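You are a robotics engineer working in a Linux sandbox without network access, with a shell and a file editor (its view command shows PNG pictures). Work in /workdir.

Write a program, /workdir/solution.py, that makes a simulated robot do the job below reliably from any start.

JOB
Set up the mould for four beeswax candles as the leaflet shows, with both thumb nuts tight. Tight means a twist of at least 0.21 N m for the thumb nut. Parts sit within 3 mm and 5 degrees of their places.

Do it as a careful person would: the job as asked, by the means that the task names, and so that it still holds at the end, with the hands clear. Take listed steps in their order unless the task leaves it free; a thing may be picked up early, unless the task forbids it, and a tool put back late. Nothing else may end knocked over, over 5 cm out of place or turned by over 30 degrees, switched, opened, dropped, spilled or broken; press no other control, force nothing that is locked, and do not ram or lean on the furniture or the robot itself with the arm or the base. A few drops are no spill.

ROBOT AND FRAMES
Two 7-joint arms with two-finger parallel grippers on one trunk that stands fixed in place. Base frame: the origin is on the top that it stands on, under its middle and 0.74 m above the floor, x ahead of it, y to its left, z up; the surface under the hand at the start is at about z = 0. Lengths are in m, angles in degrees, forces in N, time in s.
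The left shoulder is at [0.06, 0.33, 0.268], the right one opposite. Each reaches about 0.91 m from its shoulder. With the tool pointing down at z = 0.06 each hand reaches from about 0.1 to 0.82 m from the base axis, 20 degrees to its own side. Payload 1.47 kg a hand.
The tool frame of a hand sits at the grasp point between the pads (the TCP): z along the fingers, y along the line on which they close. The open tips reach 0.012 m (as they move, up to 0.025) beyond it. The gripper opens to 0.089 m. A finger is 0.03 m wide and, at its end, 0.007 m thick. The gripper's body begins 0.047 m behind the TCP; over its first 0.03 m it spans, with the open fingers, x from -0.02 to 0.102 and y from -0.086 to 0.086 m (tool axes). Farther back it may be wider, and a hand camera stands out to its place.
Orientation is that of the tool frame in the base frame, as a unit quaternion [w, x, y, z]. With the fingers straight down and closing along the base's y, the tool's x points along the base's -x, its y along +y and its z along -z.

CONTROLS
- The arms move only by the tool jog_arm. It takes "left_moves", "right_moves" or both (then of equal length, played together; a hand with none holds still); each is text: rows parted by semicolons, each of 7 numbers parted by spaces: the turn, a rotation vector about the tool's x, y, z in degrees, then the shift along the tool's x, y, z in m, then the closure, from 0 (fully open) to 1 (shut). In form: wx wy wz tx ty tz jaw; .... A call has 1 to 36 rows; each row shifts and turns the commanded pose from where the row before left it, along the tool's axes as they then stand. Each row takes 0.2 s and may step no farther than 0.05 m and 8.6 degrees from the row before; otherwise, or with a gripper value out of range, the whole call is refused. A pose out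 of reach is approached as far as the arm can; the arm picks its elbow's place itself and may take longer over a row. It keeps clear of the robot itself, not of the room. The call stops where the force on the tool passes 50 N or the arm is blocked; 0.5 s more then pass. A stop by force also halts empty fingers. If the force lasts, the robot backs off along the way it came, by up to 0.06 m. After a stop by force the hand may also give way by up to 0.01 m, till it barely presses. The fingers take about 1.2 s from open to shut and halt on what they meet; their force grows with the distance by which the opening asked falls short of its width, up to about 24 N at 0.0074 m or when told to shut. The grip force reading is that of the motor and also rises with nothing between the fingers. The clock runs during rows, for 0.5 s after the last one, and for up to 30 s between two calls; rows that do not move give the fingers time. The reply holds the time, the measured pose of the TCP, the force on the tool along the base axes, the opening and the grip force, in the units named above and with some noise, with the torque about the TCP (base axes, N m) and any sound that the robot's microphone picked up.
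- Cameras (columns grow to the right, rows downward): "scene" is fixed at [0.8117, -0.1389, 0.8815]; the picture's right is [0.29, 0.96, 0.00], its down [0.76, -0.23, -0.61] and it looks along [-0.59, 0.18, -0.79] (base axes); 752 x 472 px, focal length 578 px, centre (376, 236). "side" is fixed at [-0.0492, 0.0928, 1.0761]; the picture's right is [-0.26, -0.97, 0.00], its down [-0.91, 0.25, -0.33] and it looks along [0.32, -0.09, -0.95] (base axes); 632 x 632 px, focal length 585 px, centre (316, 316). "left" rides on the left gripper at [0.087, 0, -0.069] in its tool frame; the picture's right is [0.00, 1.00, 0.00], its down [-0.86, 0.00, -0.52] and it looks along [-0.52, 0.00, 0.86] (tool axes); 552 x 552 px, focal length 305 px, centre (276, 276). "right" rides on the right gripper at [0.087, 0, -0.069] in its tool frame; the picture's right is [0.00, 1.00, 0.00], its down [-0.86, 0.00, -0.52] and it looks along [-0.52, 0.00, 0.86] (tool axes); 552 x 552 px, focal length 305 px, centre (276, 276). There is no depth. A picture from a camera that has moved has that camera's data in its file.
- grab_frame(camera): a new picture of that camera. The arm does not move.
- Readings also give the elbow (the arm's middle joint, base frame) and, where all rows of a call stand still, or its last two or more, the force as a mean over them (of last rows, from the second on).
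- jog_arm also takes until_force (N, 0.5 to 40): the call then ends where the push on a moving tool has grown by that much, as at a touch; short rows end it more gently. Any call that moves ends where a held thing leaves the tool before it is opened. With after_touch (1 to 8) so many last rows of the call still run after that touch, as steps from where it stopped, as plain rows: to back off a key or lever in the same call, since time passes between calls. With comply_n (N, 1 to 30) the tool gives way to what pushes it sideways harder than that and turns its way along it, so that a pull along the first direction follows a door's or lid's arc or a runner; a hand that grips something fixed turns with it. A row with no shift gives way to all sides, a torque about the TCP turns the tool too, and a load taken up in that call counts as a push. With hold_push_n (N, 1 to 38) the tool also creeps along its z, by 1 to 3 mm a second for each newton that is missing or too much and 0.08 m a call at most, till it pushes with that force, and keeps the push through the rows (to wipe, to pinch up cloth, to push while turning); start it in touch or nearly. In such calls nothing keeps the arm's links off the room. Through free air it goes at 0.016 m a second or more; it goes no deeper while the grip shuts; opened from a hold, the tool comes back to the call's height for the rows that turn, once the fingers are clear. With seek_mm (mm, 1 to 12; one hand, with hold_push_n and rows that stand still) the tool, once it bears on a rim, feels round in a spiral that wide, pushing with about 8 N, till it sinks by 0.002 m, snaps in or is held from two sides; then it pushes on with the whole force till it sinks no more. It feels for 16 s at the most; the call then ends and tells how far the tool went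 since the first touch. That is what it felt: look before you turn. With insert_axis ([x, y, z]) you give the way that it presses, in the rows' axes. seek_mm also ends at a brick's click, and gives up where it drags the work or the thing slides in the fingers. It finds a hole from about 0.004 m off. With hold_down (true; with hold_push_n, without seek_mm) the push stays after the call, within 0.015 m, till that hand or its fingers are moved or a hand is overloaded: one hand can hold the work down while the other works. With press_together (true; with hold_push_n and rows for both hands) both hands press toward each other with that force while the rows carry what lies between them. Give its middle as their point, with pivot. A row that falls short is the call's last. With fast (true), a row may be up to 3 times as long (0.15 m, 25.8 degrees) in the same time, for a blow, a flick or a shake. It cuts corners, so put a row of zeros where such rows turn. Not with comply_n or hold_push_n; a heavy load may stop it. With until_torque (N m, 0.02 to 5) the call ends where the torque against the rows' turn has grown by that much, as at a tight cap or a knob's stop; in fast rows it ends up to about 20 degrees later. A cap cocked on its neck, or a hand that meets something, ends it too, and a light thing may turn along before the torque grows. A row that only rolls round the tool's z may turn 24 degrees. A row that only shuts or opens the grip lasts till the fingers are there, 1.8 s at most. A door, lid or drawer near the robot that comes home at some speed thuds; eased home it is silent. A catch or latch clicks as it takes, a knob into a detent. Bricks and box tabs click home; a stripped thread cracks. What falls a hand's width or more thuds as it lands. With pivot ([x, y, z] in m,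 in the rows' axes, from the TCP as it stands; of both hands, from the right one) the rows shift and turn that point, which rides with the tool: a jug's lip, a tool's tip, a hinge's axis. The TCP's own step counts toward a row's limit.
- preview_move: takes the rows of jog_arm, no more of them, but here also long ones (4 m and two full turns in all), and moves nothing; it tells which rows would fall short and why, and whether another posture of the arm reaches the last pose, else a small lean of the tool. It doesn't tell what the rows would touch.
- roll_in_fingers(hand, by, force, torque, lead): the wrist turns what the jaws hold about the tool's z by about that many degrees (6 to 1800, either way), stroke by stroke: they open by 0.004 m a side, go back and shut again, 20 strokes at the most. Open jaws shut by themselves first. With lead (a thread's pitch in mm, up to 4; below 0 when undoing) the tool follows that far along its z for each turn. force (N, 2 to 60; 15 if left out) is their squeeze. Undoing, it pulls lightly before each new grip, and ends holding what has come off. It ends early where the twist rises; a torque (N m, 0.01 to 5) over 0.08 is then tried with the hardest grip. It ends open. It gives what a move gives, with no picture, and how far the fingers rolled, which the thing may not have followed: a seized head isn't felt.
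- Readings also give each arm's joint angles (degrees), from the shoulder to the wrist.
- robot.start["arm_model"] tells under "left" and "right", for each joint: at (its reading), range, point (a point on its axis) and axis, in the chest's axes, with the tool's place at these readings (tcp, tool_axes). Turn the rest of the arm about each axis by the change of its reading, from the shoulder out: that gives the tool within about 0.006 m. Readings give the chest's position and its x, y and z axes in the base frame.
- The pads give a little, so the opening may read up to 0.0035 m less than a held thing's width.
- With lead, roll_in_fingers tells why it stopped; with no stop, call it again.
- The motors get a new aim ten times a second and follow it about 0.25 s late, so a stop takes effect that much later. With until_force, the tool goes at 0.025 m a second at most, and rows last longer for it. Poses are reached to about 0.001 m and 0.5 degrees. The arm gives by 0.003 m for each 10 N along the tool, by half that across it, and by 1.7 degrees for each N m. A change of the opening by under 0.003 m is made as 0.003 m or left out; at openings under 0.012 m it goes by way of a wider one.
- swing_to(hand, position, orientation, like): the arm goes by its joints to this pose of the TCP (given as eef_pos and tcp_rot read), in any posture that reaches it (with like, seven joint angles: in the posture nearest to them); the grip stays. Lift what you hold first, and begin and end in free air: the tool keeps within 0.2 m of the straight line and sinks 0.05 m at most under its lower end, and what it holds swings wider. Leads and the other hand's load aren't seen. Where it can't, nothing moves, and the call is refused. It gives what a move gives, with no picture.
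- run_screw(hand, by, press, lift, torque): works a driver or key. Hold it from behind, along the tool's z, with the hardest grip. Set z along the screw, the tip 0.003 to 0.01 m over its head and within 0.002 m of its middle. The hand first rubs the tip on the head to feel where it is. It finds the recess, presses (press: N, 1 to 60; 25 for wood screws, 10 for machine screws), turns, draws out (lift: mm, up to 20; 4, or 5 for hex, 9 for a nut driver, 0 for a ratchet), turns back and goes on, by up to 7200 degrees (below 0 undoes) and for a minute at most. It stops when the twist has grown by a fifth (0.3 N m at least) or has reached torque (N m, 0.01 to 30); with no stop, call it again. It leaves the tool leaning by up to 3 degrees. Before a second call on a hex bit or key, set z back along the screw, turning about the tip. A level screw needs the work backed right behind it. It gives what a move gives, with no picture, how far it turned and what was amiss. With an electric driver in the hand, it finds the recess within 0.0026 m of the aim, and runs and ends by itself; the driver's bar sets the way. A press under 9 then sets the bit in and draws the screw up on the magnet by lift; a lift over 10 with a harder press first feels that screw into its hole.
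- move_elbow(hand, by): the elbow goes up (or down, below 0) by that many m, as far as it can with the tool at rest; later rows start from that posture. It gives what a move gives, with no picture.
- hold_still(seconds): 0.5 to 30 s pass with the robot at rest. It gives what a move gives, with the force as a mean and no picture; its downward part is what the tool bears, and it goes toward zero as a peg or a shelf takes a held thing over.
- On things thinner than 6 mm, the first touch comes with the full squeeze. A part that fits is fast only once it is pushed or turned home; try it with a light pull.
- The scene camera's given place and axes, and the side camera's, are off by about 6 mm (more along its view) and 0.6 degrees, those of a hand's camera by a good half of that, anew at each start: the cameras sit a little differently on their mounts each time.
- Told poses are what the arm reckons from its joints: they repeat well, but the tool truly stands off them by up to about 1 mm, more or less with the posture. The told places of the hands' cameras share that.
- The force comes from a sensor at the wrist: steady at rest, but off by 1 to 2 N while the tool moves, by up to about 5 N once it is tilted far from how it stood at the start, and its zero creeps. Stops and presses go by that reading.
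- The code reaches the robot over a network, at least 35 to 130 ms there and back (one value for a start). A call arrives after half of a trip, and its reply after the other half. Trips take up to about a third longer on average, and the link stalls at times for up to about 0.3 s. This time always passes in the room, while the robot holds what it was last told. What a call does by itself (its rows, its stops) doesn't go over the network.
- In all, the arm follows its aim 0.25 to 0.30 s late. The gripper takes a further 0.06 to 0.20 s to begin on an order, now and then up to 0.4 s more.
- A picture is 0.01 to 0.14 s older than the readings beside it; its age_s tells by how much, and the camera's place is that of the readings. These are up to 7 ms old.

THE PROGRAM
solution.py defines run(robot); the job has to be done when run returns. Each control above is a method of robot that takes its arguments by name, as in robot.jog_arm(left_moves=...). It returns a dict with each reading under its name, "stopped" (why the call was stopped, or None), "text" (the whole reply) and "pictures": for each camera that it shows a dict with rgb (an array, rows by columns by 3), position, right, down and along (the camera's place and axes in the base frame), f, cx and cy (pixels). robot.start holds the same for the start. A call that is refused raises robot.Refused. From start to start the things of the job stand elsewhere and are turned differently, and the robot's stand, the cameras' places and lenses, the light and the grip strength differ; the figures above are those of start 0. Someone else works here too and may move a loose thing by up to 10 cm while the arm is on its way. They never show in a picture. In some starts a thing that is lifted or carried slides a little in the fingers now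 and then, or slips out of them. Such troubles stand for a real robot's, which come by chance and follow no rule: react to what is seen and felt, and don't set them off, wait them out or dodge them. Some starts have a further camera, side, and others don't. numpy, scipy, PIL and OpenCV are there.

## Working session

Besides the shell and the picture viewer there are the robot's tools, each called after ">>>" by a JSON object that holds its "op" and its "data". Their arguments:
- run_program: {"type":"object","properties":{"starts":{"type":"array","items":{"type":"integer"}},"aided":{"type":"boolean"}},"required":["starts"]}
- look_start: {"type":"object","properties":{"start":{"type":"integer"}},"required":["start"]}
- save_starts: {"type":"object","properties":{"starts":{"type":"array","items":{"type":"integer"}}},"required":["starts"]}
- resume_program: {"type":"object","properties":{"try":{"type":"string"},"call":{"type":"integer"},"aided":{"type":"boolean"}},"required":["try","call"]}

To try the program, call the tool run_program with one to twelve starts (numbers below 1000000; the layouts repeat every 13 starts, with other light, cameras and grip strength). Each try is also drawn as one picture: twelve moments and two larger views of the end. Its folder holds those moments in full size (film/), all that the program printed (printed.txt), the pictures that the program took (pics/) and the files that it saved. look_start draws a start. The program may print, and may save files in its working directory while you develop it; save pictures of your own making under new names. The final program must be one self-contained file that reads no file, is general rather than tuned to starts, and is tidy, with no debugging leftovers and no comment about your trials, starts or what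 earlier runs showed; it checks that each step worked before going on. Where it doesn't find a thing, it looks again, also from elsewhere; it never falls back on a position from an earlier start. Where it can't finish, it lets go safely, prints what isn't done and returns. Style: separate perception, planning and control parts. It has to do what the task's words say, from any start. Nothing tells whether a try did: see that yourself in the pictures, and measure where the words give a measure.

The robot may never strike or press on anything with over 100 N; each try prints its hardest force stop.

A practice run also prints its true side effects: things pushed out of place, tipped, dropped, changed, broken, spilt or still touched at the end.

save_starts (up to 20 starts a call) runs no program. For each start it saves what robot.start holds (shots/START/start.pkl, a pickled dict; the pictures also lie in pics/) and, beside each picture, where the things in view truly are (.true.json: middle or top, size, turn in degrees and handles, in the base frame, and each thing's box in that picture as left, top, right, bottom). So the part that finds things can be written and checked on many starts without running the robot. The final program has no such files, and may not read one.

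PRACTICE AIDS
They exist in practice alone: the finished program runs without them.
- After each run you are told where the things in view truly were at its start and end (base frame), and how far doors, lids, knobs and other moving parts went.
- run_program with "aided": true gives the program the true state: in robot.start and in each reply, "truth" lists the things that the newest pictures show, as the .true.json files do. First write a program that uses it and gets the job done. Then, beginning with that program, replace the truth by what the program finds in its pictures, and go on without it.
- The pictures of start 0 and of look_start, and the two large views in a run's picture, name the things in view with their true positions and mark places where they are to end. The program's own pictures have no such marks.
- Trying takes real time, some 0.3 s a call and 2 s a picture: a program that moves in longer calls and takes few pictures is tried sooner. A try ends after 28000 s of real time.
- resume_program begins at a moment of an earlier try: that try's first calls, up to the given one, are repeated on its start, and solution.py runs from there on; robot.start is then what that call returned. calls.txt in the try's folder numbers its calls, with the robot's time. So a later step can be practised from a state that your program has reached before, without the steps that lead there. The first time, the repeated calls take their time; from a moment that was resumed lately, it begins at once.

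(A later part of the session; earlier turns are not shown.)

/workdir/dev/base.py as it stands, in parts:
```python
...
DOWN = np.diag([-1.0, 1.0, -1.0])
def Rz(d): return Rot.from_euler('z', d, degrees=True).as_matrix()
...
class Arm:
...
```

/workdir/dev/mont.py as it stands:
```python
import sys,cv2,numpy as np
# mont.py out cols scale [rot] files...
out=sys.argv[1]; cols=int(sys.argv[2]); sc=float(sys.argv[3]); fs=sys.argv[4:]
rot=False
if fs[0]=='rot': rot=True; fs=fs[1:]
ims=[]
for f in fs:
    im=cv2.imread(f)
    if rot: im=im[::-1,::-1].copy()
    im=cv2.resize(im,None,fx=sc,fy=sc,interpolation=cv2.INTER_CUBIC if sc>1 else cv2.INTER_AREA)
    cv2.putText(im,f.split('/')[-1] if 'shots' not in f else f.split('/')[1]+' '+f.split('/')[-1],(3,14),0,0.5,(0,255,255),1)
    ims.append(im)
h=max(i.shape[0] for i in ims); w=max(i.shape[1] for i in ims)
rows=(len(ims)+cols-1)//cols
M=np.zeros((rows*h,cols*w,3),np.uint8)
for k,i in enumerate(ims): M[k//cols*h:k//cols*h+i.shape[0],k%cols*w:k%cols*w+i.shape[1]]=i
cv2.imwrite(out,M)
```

View /workdir/v/a.png

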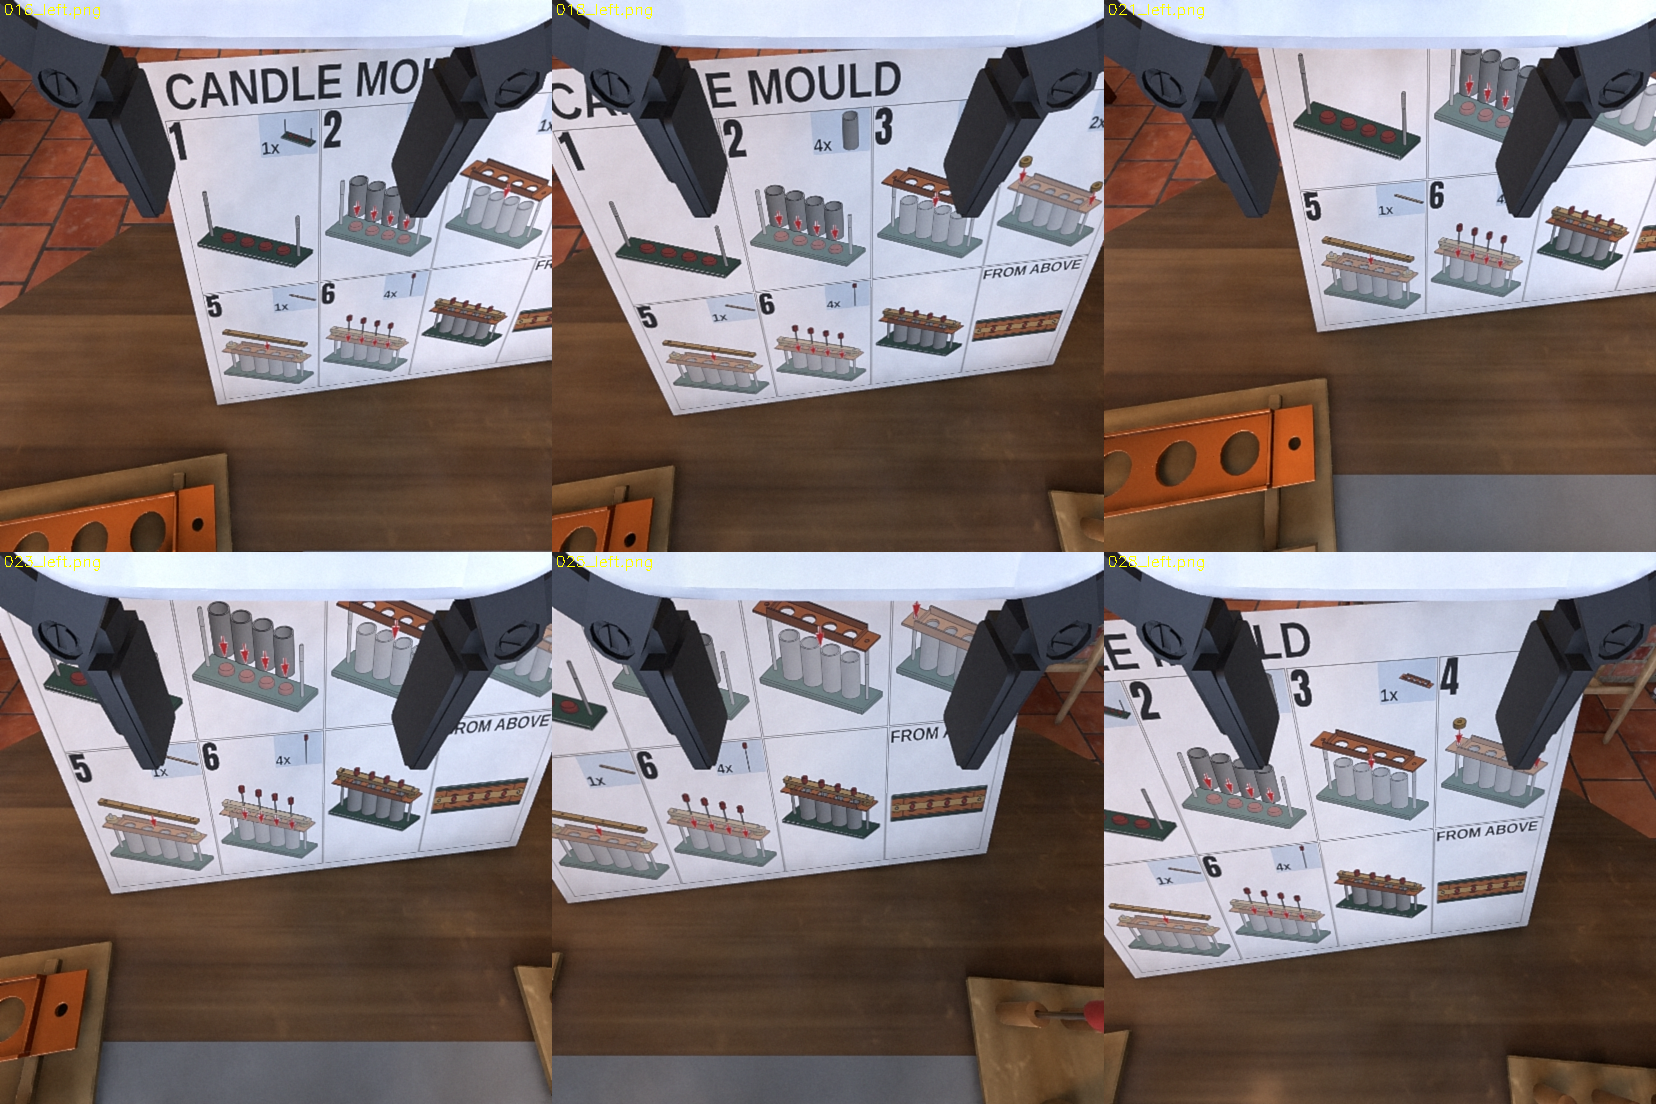

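View /workdir/v/b.png

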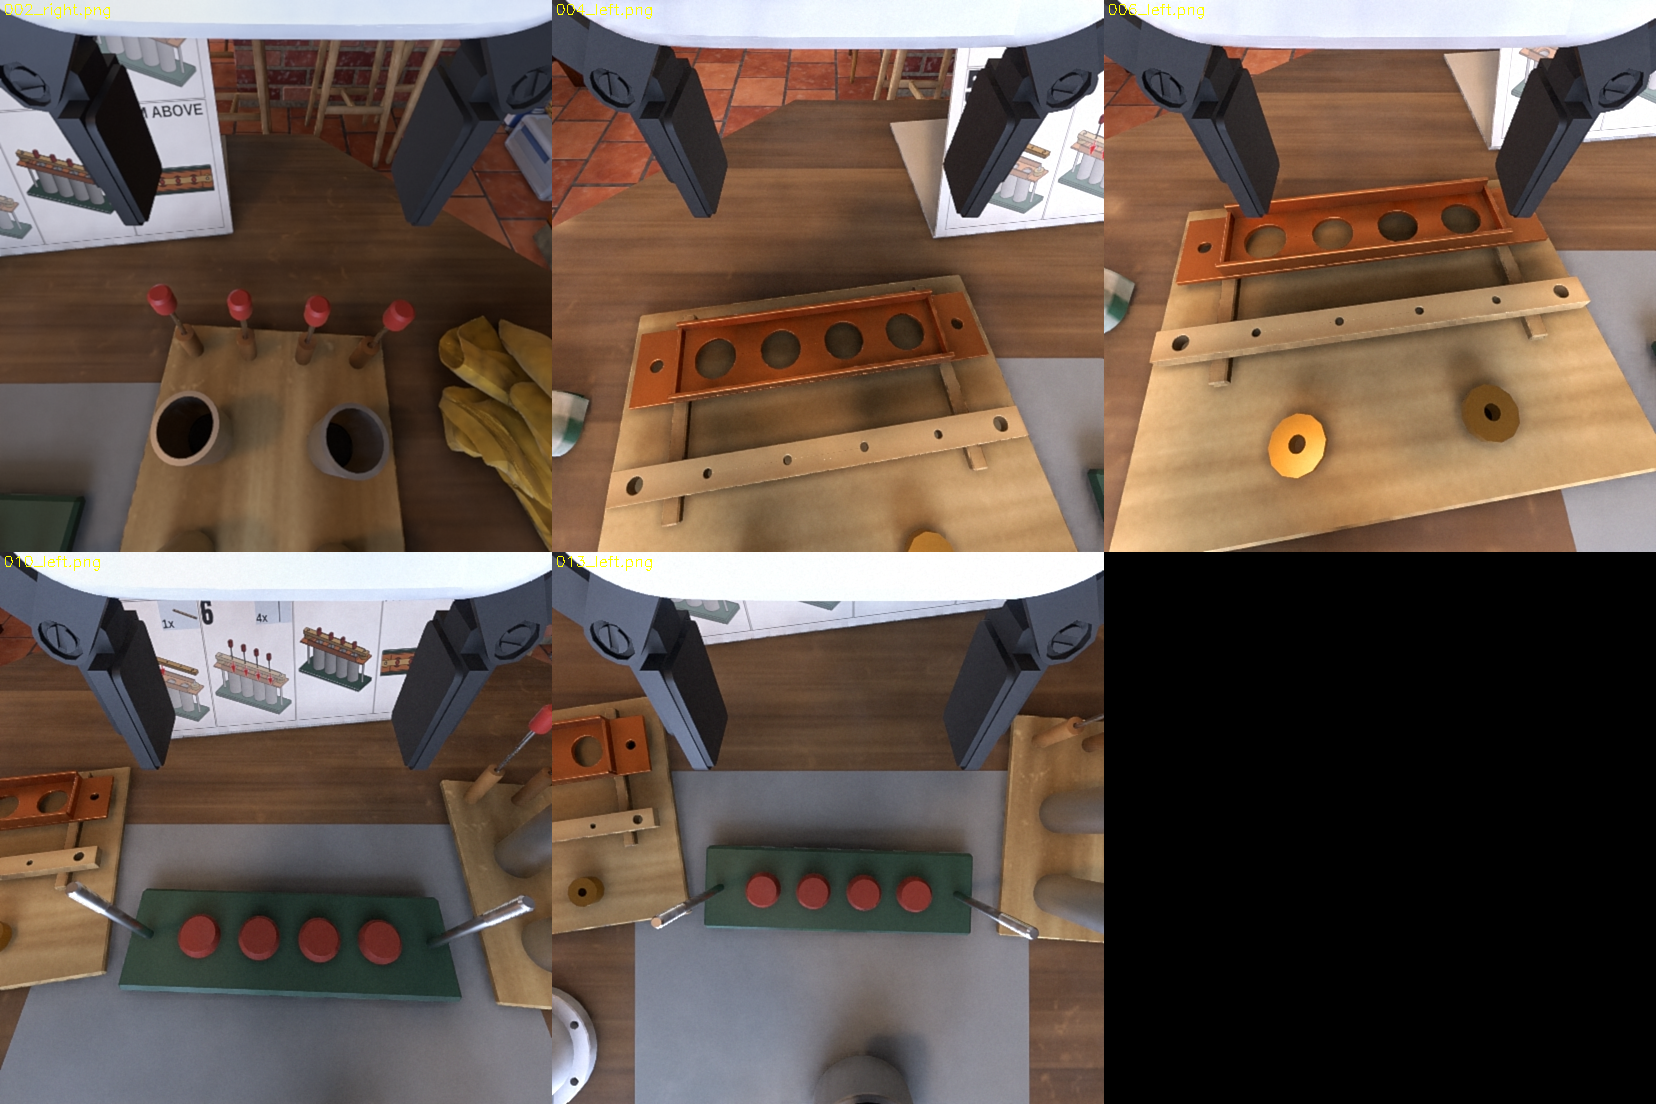

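```bash
cd /workdir; cat > dev/t2.py <<'EOF'
def run(robot):
    L=Arm(robot,'left'); Rr=Arm(robot,'right')
    def pv(A,p,R,via=None):
        tg=[(np.array([p[0],p[1],0.25]),R,0),(np.array(p),R,0)]
        rows=[]; cp,cR=A.p.copy(),A.R.copy()
        for tp,tR,j in tg:
            rv=Rot.from_matrix(cR.T@tR).as_rotvec()
            if via is not None and len(rows)==0: rv=np.radians([0,0,via])
            rows.append(list(np.degrees(rv))+list(cR.T@(tp-cp))+[0]); cp,cR=tp,tR
        txt='; '.join(' '.join('%.5f'%v for v in r) for r in rows)
        try:
            r=robot.preview_move(**{A.side+'_moves':txt})
            print(A.side,p,via,r['text'].replace('\n',' | '))
        except robot.Refused as e: print('ref',e)
    for A in (L,Rr):
        for p in ([0.2,0.375,0.02],[0.2,0.27,0.02],[0.26,0.32,0.025],[0.208,-0.28,0.08],[0.208,-0.18,0.08],[0.35,-0.32,0.115],[0.21,0.14,0.11],[0.21,-0.09,0.11]):
            for yaw in (0,-90,-180,-270):
                pv(A,p,Rz(yaw)@DOWN,via=-yaw)
EOF
cat dev/base.py dev/t2.py > solution.py
```

```text
(no output)
```

>>> {"op": "run_program", "data": {"starts": [0]}}

```text
start 0: the program ran to its end; ended at 6 s after 64 calls; force stops 0; side effects: none; picture: runs/003_start0/film.png
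truly, at the start (base frame, m): mould foot middle [0.219, 0.024, 0.063], turned -92.0 degrees; mould tube middle [0.214, -0.189, 0.048], turned -94.0 degrees; wick pin middle [0.365, -0.177, 0.065], turned -94.0 degrees; mould tube middle [0.207, -0.289, 0.048], turned -94.0 degrees; wick pin middle [0.362, -0.226, 0.065], turned -94.0 degrees; mould tube middle [0.294, -0.195, 0.048], turned -94.0 degrees; wick pin middle [0.357, -0.276, 0.065], turned -94.0 degrees; mould tube middle [0.287, -0.295, 0.048], turned -94.0 degrees; wick pin middle [0.354, -0.326, 0.065], turned -94.0 degrees; pouring pan middle [0.343, 0.335, 0.025], turned -82.0 degrees; wick bar middle [0.272, 0.324, 0.021], turned -82.0 degrees; thumb nut middle [0.205, 0.365, 0.015], turned -82.0 degrees; thumb nut middle [0.22, 0.266, 0.015], turned -82.0 degrees; mould pan board middle [0.284, 0.326, 0.008], turned -82.0 degrees; mould leaflet middle [0.579, 0.02, 0.133], turned -83.0 degrees; mould tube board middle [0.275, -0.244, 0.027], turned -94.0 degrees
truly, at the end (base frame, m): mould foot middle [0.219, 0.024, 0.063], turned -92.0 degrees; mould tube middle [0.214, -0.189, 0.048], turned -94.0 degrees; wick pin middle [0.365, -0.177, 0.065], turned -94.0 degrees; mould tube middle [0.207, -0.289, 0.048], turned -94.0 degrees; wick pin middle [0.362, -0.226, 0.065], turned -94.0 degrees; mould tube middle [0.294, -0.195, 0.048], turned -94.0 degrees; wick pin middle [0.357, -0.276, 0.065], turned -94.0 degrees; mould tube middle [0.287, -0.295, 0.048], turned -94.0 degrees; wick pin middle [0.354, -0.326, 0.065], turned -94.0 degrees; pouring pan middle [0.343, 0.335, 0.025], turned -82.0 degrees; wick bar middle [0.272, 0.324, 0.021], turned -82.0 degrees; thumb nut middle [0.205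, 0.365, 0.015], turned -82.0 degrees; thumb nut middle [0.22, 0.266, 0.015], turned -82.0 degrees; mould pan board middle [0.284, 0.326, 0.008], turned -82.0 degrees; mould leaflet middle [0.579, 0.02, 0.133], turned -83.0 degrees; mould tube board middle [0.275, -0.244, 0.027], turned -94.0 degrees
 m and 0.0 degrees; no clear posture reaches the last pose from here; it does with the tool turned by [0.0, 15.0, 0.0] degrees about the base axes)
right [0.2, 0.27, 0.02] 180 every row is in reach
right [0.2, 0.27, 0.02] 270 right hand would fall short: row 2 (row 2: the arm would meet the robot's body; short by 0.012 m and 0.0 degrees; no clear posture reaches the last pose from here; it does with the tool turned by [-11.0, 11.0, 0.0] degrees about the base axes)
right [0.26, 0.32, 0.025] 0 right hand would fall short: row 1, 2 (row 1: the arm would meet the other arm; short by 0.158 m and 0.0 degrees; another posture of the arm reaches the last pose)
right [0.26, 0.32, 0.025] 90 right hand would fall short: row 1, 2 (row 1: the arm would meet the other arm; short by 0.158 m and 29.0 degrees; another posture of the arm reaches the last pose)
right [0.26, 0.32, 0.025] 180 right hand would fall short: row 1, 2 (row 1: the arm would meet the other arm; short by 0.158 m and 57.0 degrees; another posture of the arm reaches the last pose)
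right [0.26, 0.32, 0.025] 270 right hand would fall short: row 1, 2 (row 1: the arm would meet the other arm; short by 0.158 m and 86.0 degrees; another posture of the arm reaches the last pose)
right [0.208, -0.28, 0.08] 0 right hand would fall short: row 2 (row 2: the arm would meet the robot's body; short by 0.138 m and 0.0 degrees; no clear posture reaches the last pose from here; it does with the tool turned by [-15.0, 0.0, 0.0] degrees about the base axes)
right [0.208, -0.28, 0.08] 90 every row is in reach
right [0.208, -0.28, 0.08] 180 every row is in reach
right [0.208, -0.28, 0.08] 270 every row is in reach
right [0.208, -0.18, 0.08] 0 every row is in reach
right [0.208, -0.18, 0.08] 90 every row is in reach
right [0.208, -0.18, 0.08] 180 every row is in reach
right [0.208, -0.18, 0.08] 270 every row is in reach
right [0.35, -0.32, 0.115] 0 every row is in reach
right [0.35, -0.32, 0.115] 90 every row is in reach
right [0.35, -0.32, 0.115] 180 every row is in reach
right [0.35, -0.32, 0.115] 270 every row is in reach
right [0.21, 0.14, 0.11] 0 every row is in reach
right [0.21, 0.14, 0.11] 90 every row is in reach
right [0.21, 0.14, 0.11] 180 every row is in reach
right [0.21, 0.14, 0.11] 270 every row is in reach
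right [0.21, -0.09, 0.11] 0 every row is in reach
right [0.21, -0.09, 0.11] 90 every row is in reach
right [0.21, -0.09, 0.11] 180 every row is in reach
right [0.21, -0.09, 0.11] 270 every row is in reach
```

```bash
cd /workdir; cut -c1-420 runs/003_start0/printed.txt
```

```text
left [0.2, 0.375, 0.02] 0 left hand would fall short: row 2 (row 2: the arm would meet the robot's body; short by 0.227 m and 0.0 degrees; no clear posture reaches the last pose from here; it does with the tool turned by [-30.0, 0.0, 0.0] degrees about the base axes)
left [0.2, 0.375, 0.02] 90 left hand would fall short: row 1, 2 (row 1: joint 2, 7 at its end (1 is at the shoulder); short by 0.012 m and 4.0 degrees; no clear posture reaches the last pose from here; it does with the tool turned by [0.0, 15.0, 0.0] degrees about the base axes)
left [0.2, 0.375, 0.02] 180 left hand would fall short: row 1, 2 (row 1: joint 2, 7 at its end (1 is at the shoulder); short by 0.112 m and 80.0 degrees; another posture of the arm reaches the last pose)
left [0.2, 0.375, 0.02] 270 left hand would fall short: row 1, 2 (row 1: joint 2, 7 at its end (1 is at the shoulder); short by 0.157 m and 169.0 degrees; no clear posture reaches the last pose from here; it does with the tool turned by [-11.0, 11.0, 0.0] degrees about the base axes)
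left [0.2, 0.27, 0.02] 0 left hand would fall short: row 2 (row 2: the arm would meet the robot's body; short by 0.19 m and 0.0 degrees; no clear posture reaches the last pose from here; it does with the tool turned by [0.0, 15.0, 0.0] degrees about the base axes)
left [0.2, 0.27, 0.02] 90 left hand would fall short: row 2 (row 2: joint 2, 7 at its end (1 is at the shoulder); short by 0.157 m and 0.0 degrees; no clear posture reaches the last pose from here; it does with the tool turned by [0.0, 15.0, 0.0] degrees about the base axes)
left [0.2, 0.27, 0.02] 180 left hand would fall short: row 1, 2 (row 1: joint 2, 7 at its end (1 is at the shoulder); short by 0.077 m and 67.0 degrees; another posture of the arm reaches the last pose)
left [0.2, 0.27, 0.02] 270 left hand would fall short: row 1, 2 (row 1: joint 2, 7 at its end (1 is at the shoulder); short by 0.126 m and 163.0 degrees; no clear posture reaches the last pose from here; it does with the tool turned by [-11.0, 11.0, 0.0] degrees about the base axes)
left [0.26, 0.32, 0.025] 0 every row is in reach
left [0.26, 0.32, 0.025] 90 left hand would fall short: row 2 (row 2: joint 2, 7 at its end (1 is at the shoulder); short by 0.215 m and 0.0 degrees; another posture of the arm reaches the last pose)
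left [0.26, 0.32, 0.025] 180 left hand would fall short: row 1, 2 (row 1: joint 2, 7 at its end (1 is at the shoulder); short by 0.077 m and 81.0 degrees; another posture of the arm reaches the last pose)
left [0.26, 0.32, 0.025] 270 left hand would fall short: row 1, 2 (row 1: the arm would meet the robot's body; short by 0.11 m and 174.0 degrees; another posture of the arm reaches the last pose)
left [0.208, -0.28, 0.08] 0 left hand would fall short: row 1, 2 (row 1: the arm would meet the other arm; short by 0.197 m and 0.0 degrees; no clear posture reaches the last pose from here; it does with the tool turned by [-15.0, 0.0, 0.0] degrees about the base axes)
left [0.208, -0.28, 0.08] 90 left hand would fall short: row 1, 2 (row 1: the arm would meet the other arm; short by 0.197 m and 33.0 degrees; another posture of the arm reaches the last pose)
left [0.208, -0.28, 0.08] 180 left hand would fall short: row 1, 2 (row 1: joint 1, 7 at its end (1 is at the shoulder); short by 0.225 m and 75.0 degrees; another posture of the arm reaches the last pose)
left [0.208, -0.28, 0.08] 270 left hand would fall short: row 1, 2 (row 1: joint 1, 7 at its end (1 is at the shoulder); short by 0.329 m and 163.0 degrees; another posture of the arm reaches the last pose)
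left [0.208, -0.18, 0.08] 0 left hand would fall short: row 1, 2 (row 1: the arm would meet the other arm; short by 0.091 m and 0.0 degrees; another posture of the arm reaches the last pose)
left [0.208, -0.18, 0.08] 90 left hand would fall short: row 1, 2 (row 1: the arm would meet the other arm; short by 0.092 m and 18.0 degrees; another posture of the arm reaches the last pose)
left [0.208, -0.18, 0.08] 180 left hand would fall short: row 1, 2 (row 1: joint 1, 7 at its end (1 is at the shoulder); short by 0.174 m and 69.0 degrees; another posture of the arm reaches the last pose)
left [0.208, -0.18, 0.08] 270 left hand would fall short: row 1, 2 (row 1: joint 1, 7 at its end (1 is at the shoulder); short by 0.27 m and 161.0 degrees; another posture of the arm reaches the last pose)
left [0.35, -0.32, 0.115] 0 left hand would fall short: row 1, 2 (row 1: the arm would meet the other arm; short by 0.292 m and 0.0 degrees; no clear posture reaches the last pose from here; it does with the tool turned by [-11.0, -11.0, 0.0] degrees about the base axes)
left [0.35, -0.32, 0.115] 90 left hand would fall short: row 1, 2 (row 1: the arm would meet the other arm; short by 0.292 m and 48.0 degrees; no clear posture reaches the last pose from here; it does with the tool turned by [-11.0, -11.0, 0.0] degrees about the base axes)
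left [0.35, -0.32, 0.115] 180 left hand would fall short: row 1, 2 (row 1: the arm would meet the other arm; short by 0.294 m and 95.0 degrees; no clear posture reaches the last pose from here; it does with the tool turned by [-11.0, -11.0, 0.0] degrees about the base axes)
left [0.35, -0.32, 0.115] 270 left hand would fall short: row 1, 2 (row 1: joint 1, 7 at its end (1 is at the shoulder); short by 0.357 m and 175.0 degrees; no clear posture reaches the last pose from here; it does with the tool turned by [0.0, -30.0, 0.0] degrees about the base axes)
left [0.21, 0.14, 0.11] 0 every row is in reach
left [0.21, 0.14, 0.11] 90 every row is in reach
left [0.21, 0.14, 0.11] 180 left hand would fall short: row 1, 2 (row 1: joint 2, 7 at its end (1 is at the shoulder); short by 0.064 m and 54.0 degrees; another posture of the arm reaches the last pose)
left [0.21, 0.14, 0.11] 270 left hand would fall short: row 1, 2 (row 1: the arm would meet the robot's body; short by 0.125 m and 158.0 degrees; another posture of the arm reaches the last pose)
left [0.21, -0.09, 0.11] 0 every row is in reach
left [0.21, -0.09, 0.11] 90 every row is in reach
left [0.21, -0.09, 0.11] 180 left hand would fall short: row 1, 2 (row 1: joint 1, 7 at its end (1 is at the shoulder); short by 0.135 m and 66.0 degrees; another posture of the arm reaches the last pose)
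left [0.21, -0.09, 0.11] 270 left hand would fall short: row 1, 2 (row 1: joint 1, 7 at its end (1 is at the shoulder); short by 0.22 m and 159.0 degrees; another posture of the arm reaches the last pose)
right [0.2, 0.375, 0.02] 0 right hand would fall short: row 1, 2 (row 1: the arm would meet the other arm; short by 0.19 m and 0.0 degrees; no clear posture reaches the last pose from here)
right [0.2, 0.375, 0.02] 90 right hand would fall short: row 1, 2 (row 1: the arm would meet the other arm; short by 0.19 m and 30.0 degrees; no clear posture reaches the last pose from here; it does with the tool turned by [21.0, 21.0, 0.0] degrees about the base axes)
right [0.2, 0.375, 0.02] 180 right hand would fall short: row 1, 2 (row 1: the arm would meet the other arm; short by 0.191 m and 61.0 degrees; another posture of the arm reaches the last pose)
right [0.2, 0.375, 0.02] 270 right hand would fall short: row 1, 2 (row 1: the arm would meet the other arm; short by 0.19 m and 91.0 degrees; no clear posture reaches the last pose from here; it does with the tool turned by [21.0, 21.0, 0.0] degrees about the base axes)
right [0.2, 0.27, 0.02] 0 right hand would fall short: row 2 (row 2: the arm would meet the other arm; short by 0.188 m and 0.0 degrees; no clear posture reaches the last pose from here; it does with the tool turned by [0.0, 15.0, 0.0] degrees about the base axes)
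right [0.2, 0.27, 0.02] 90 right hand would fall short: row 2 (row 2: the arm would meet the robot's body; short by 0.012 m and 0.0 degrees; no clear posture reaches the last pose from here; it does with the tool turned by [0.0, 15.0, 0.0] degrees about the base axes)
right [0.2, 0.27, 0.02] 180 every row is in reach
right [0.2, 0.27, 0.02] 270 right hand would fall short: row 2 (row 2: the arm would meet the robot's body; short by 0.012 m and 0.0 degrees; no clear posture reaches the last pose from here; it does with the tool turned by [-11.0, 11.0, 0.0] degrees about the base axes)
right [0.26, 0.32, 0.025] 0 right hand would fall short: row 1, 2 (row 1: the arm would meet the other arm; short by 0.158 m and 0.0 degrees; another posture of the arm reaches the last pose)
right [0.26, 0.32, 0.025] 90 right hand would fall short: row 1, 2 (row 1: the arm would meet the other arm; short by 0.158 m and 29.0 degrees; another posture of the arm reaches the last pose)
right [0.26, 0.32, 0.025] 180 right hand would fall short: row 1, 2 (row 1: the arm would meet the other arm; short by 0.158 m and 57.0 degrees; another posture of the arm reaches the last pose)
right [0.26, 0.32, 0.025] 270 right hand would fall short: row 1, 2 (row 1: the arm would meet the other arm; short by 0.158 m and 86.0 degrees; another posture of the arm reaches the last pose)
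right [0.208, -0.28, 0.08] 0 right hand would fall short: row 2 (row 2: the arm would meet the robot's body; short by 0.138 m and 0.0 degrees; no clear posture reaches the last pose from here; it does with the tool turned by [-15.0, 0.0, 0.0] degrees about the base axes)
right [0.208, -0.28, 0.08] 90 every row is in reach
right [0.208, -0.28, 0.08] 180 every row is in reach
right [0.208, -0.28, 0.08] 270 every row is in reach
right [0.208, -0.18, 0.08] 0 every row is in reach
right [0.208, -0.18, 0.08] 90 every row is in reach
right [0.208, -0.18, 0.08] 180 every row is in reach
right [0.208, -0.18, 0.08] 270 every row is in reach
right [0.35, -0.32, 0.115] 0 every row is in reach
right [0.35, -0.32, 0.115] 90 every row is in reach
right [0.35, -0.32, 0.115] 180 every row is in reach
right [0.35, -0.32, 0.115] 270 every row is in reach
right [0.21, 0.14, 0.11] 0 every row is in reach
right [0.21, 0.14, 0.11] 90 every row is in reach
right [0.21, 0.14, 0.11] 180 every row is in reach
right [0.21, 0.14, 0.11] 270 every row is in reach
right [0.21, -0.09, 0.11] 0 every row is in reach
right [0.21, -0.09, 0.11] 90 every row is in reach
right [0.21, -0.09, 0.11] 180 every row is in reach
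right [0.21, -0.09, 0.11] 270 every row is in reach
```

```bash
cd /workdir; python3 dev/mont.py v/a.png 4 0.62 $(for i in $(seq 0 19); do echo shots/$i/pics/000_scene.png; done); python3 dev/mont.py v/b.png 5 0.6 $(for i in $(seq 0 19); do echo shots/$i/pics/000_side.png; done)
```

```text
(no output)
```

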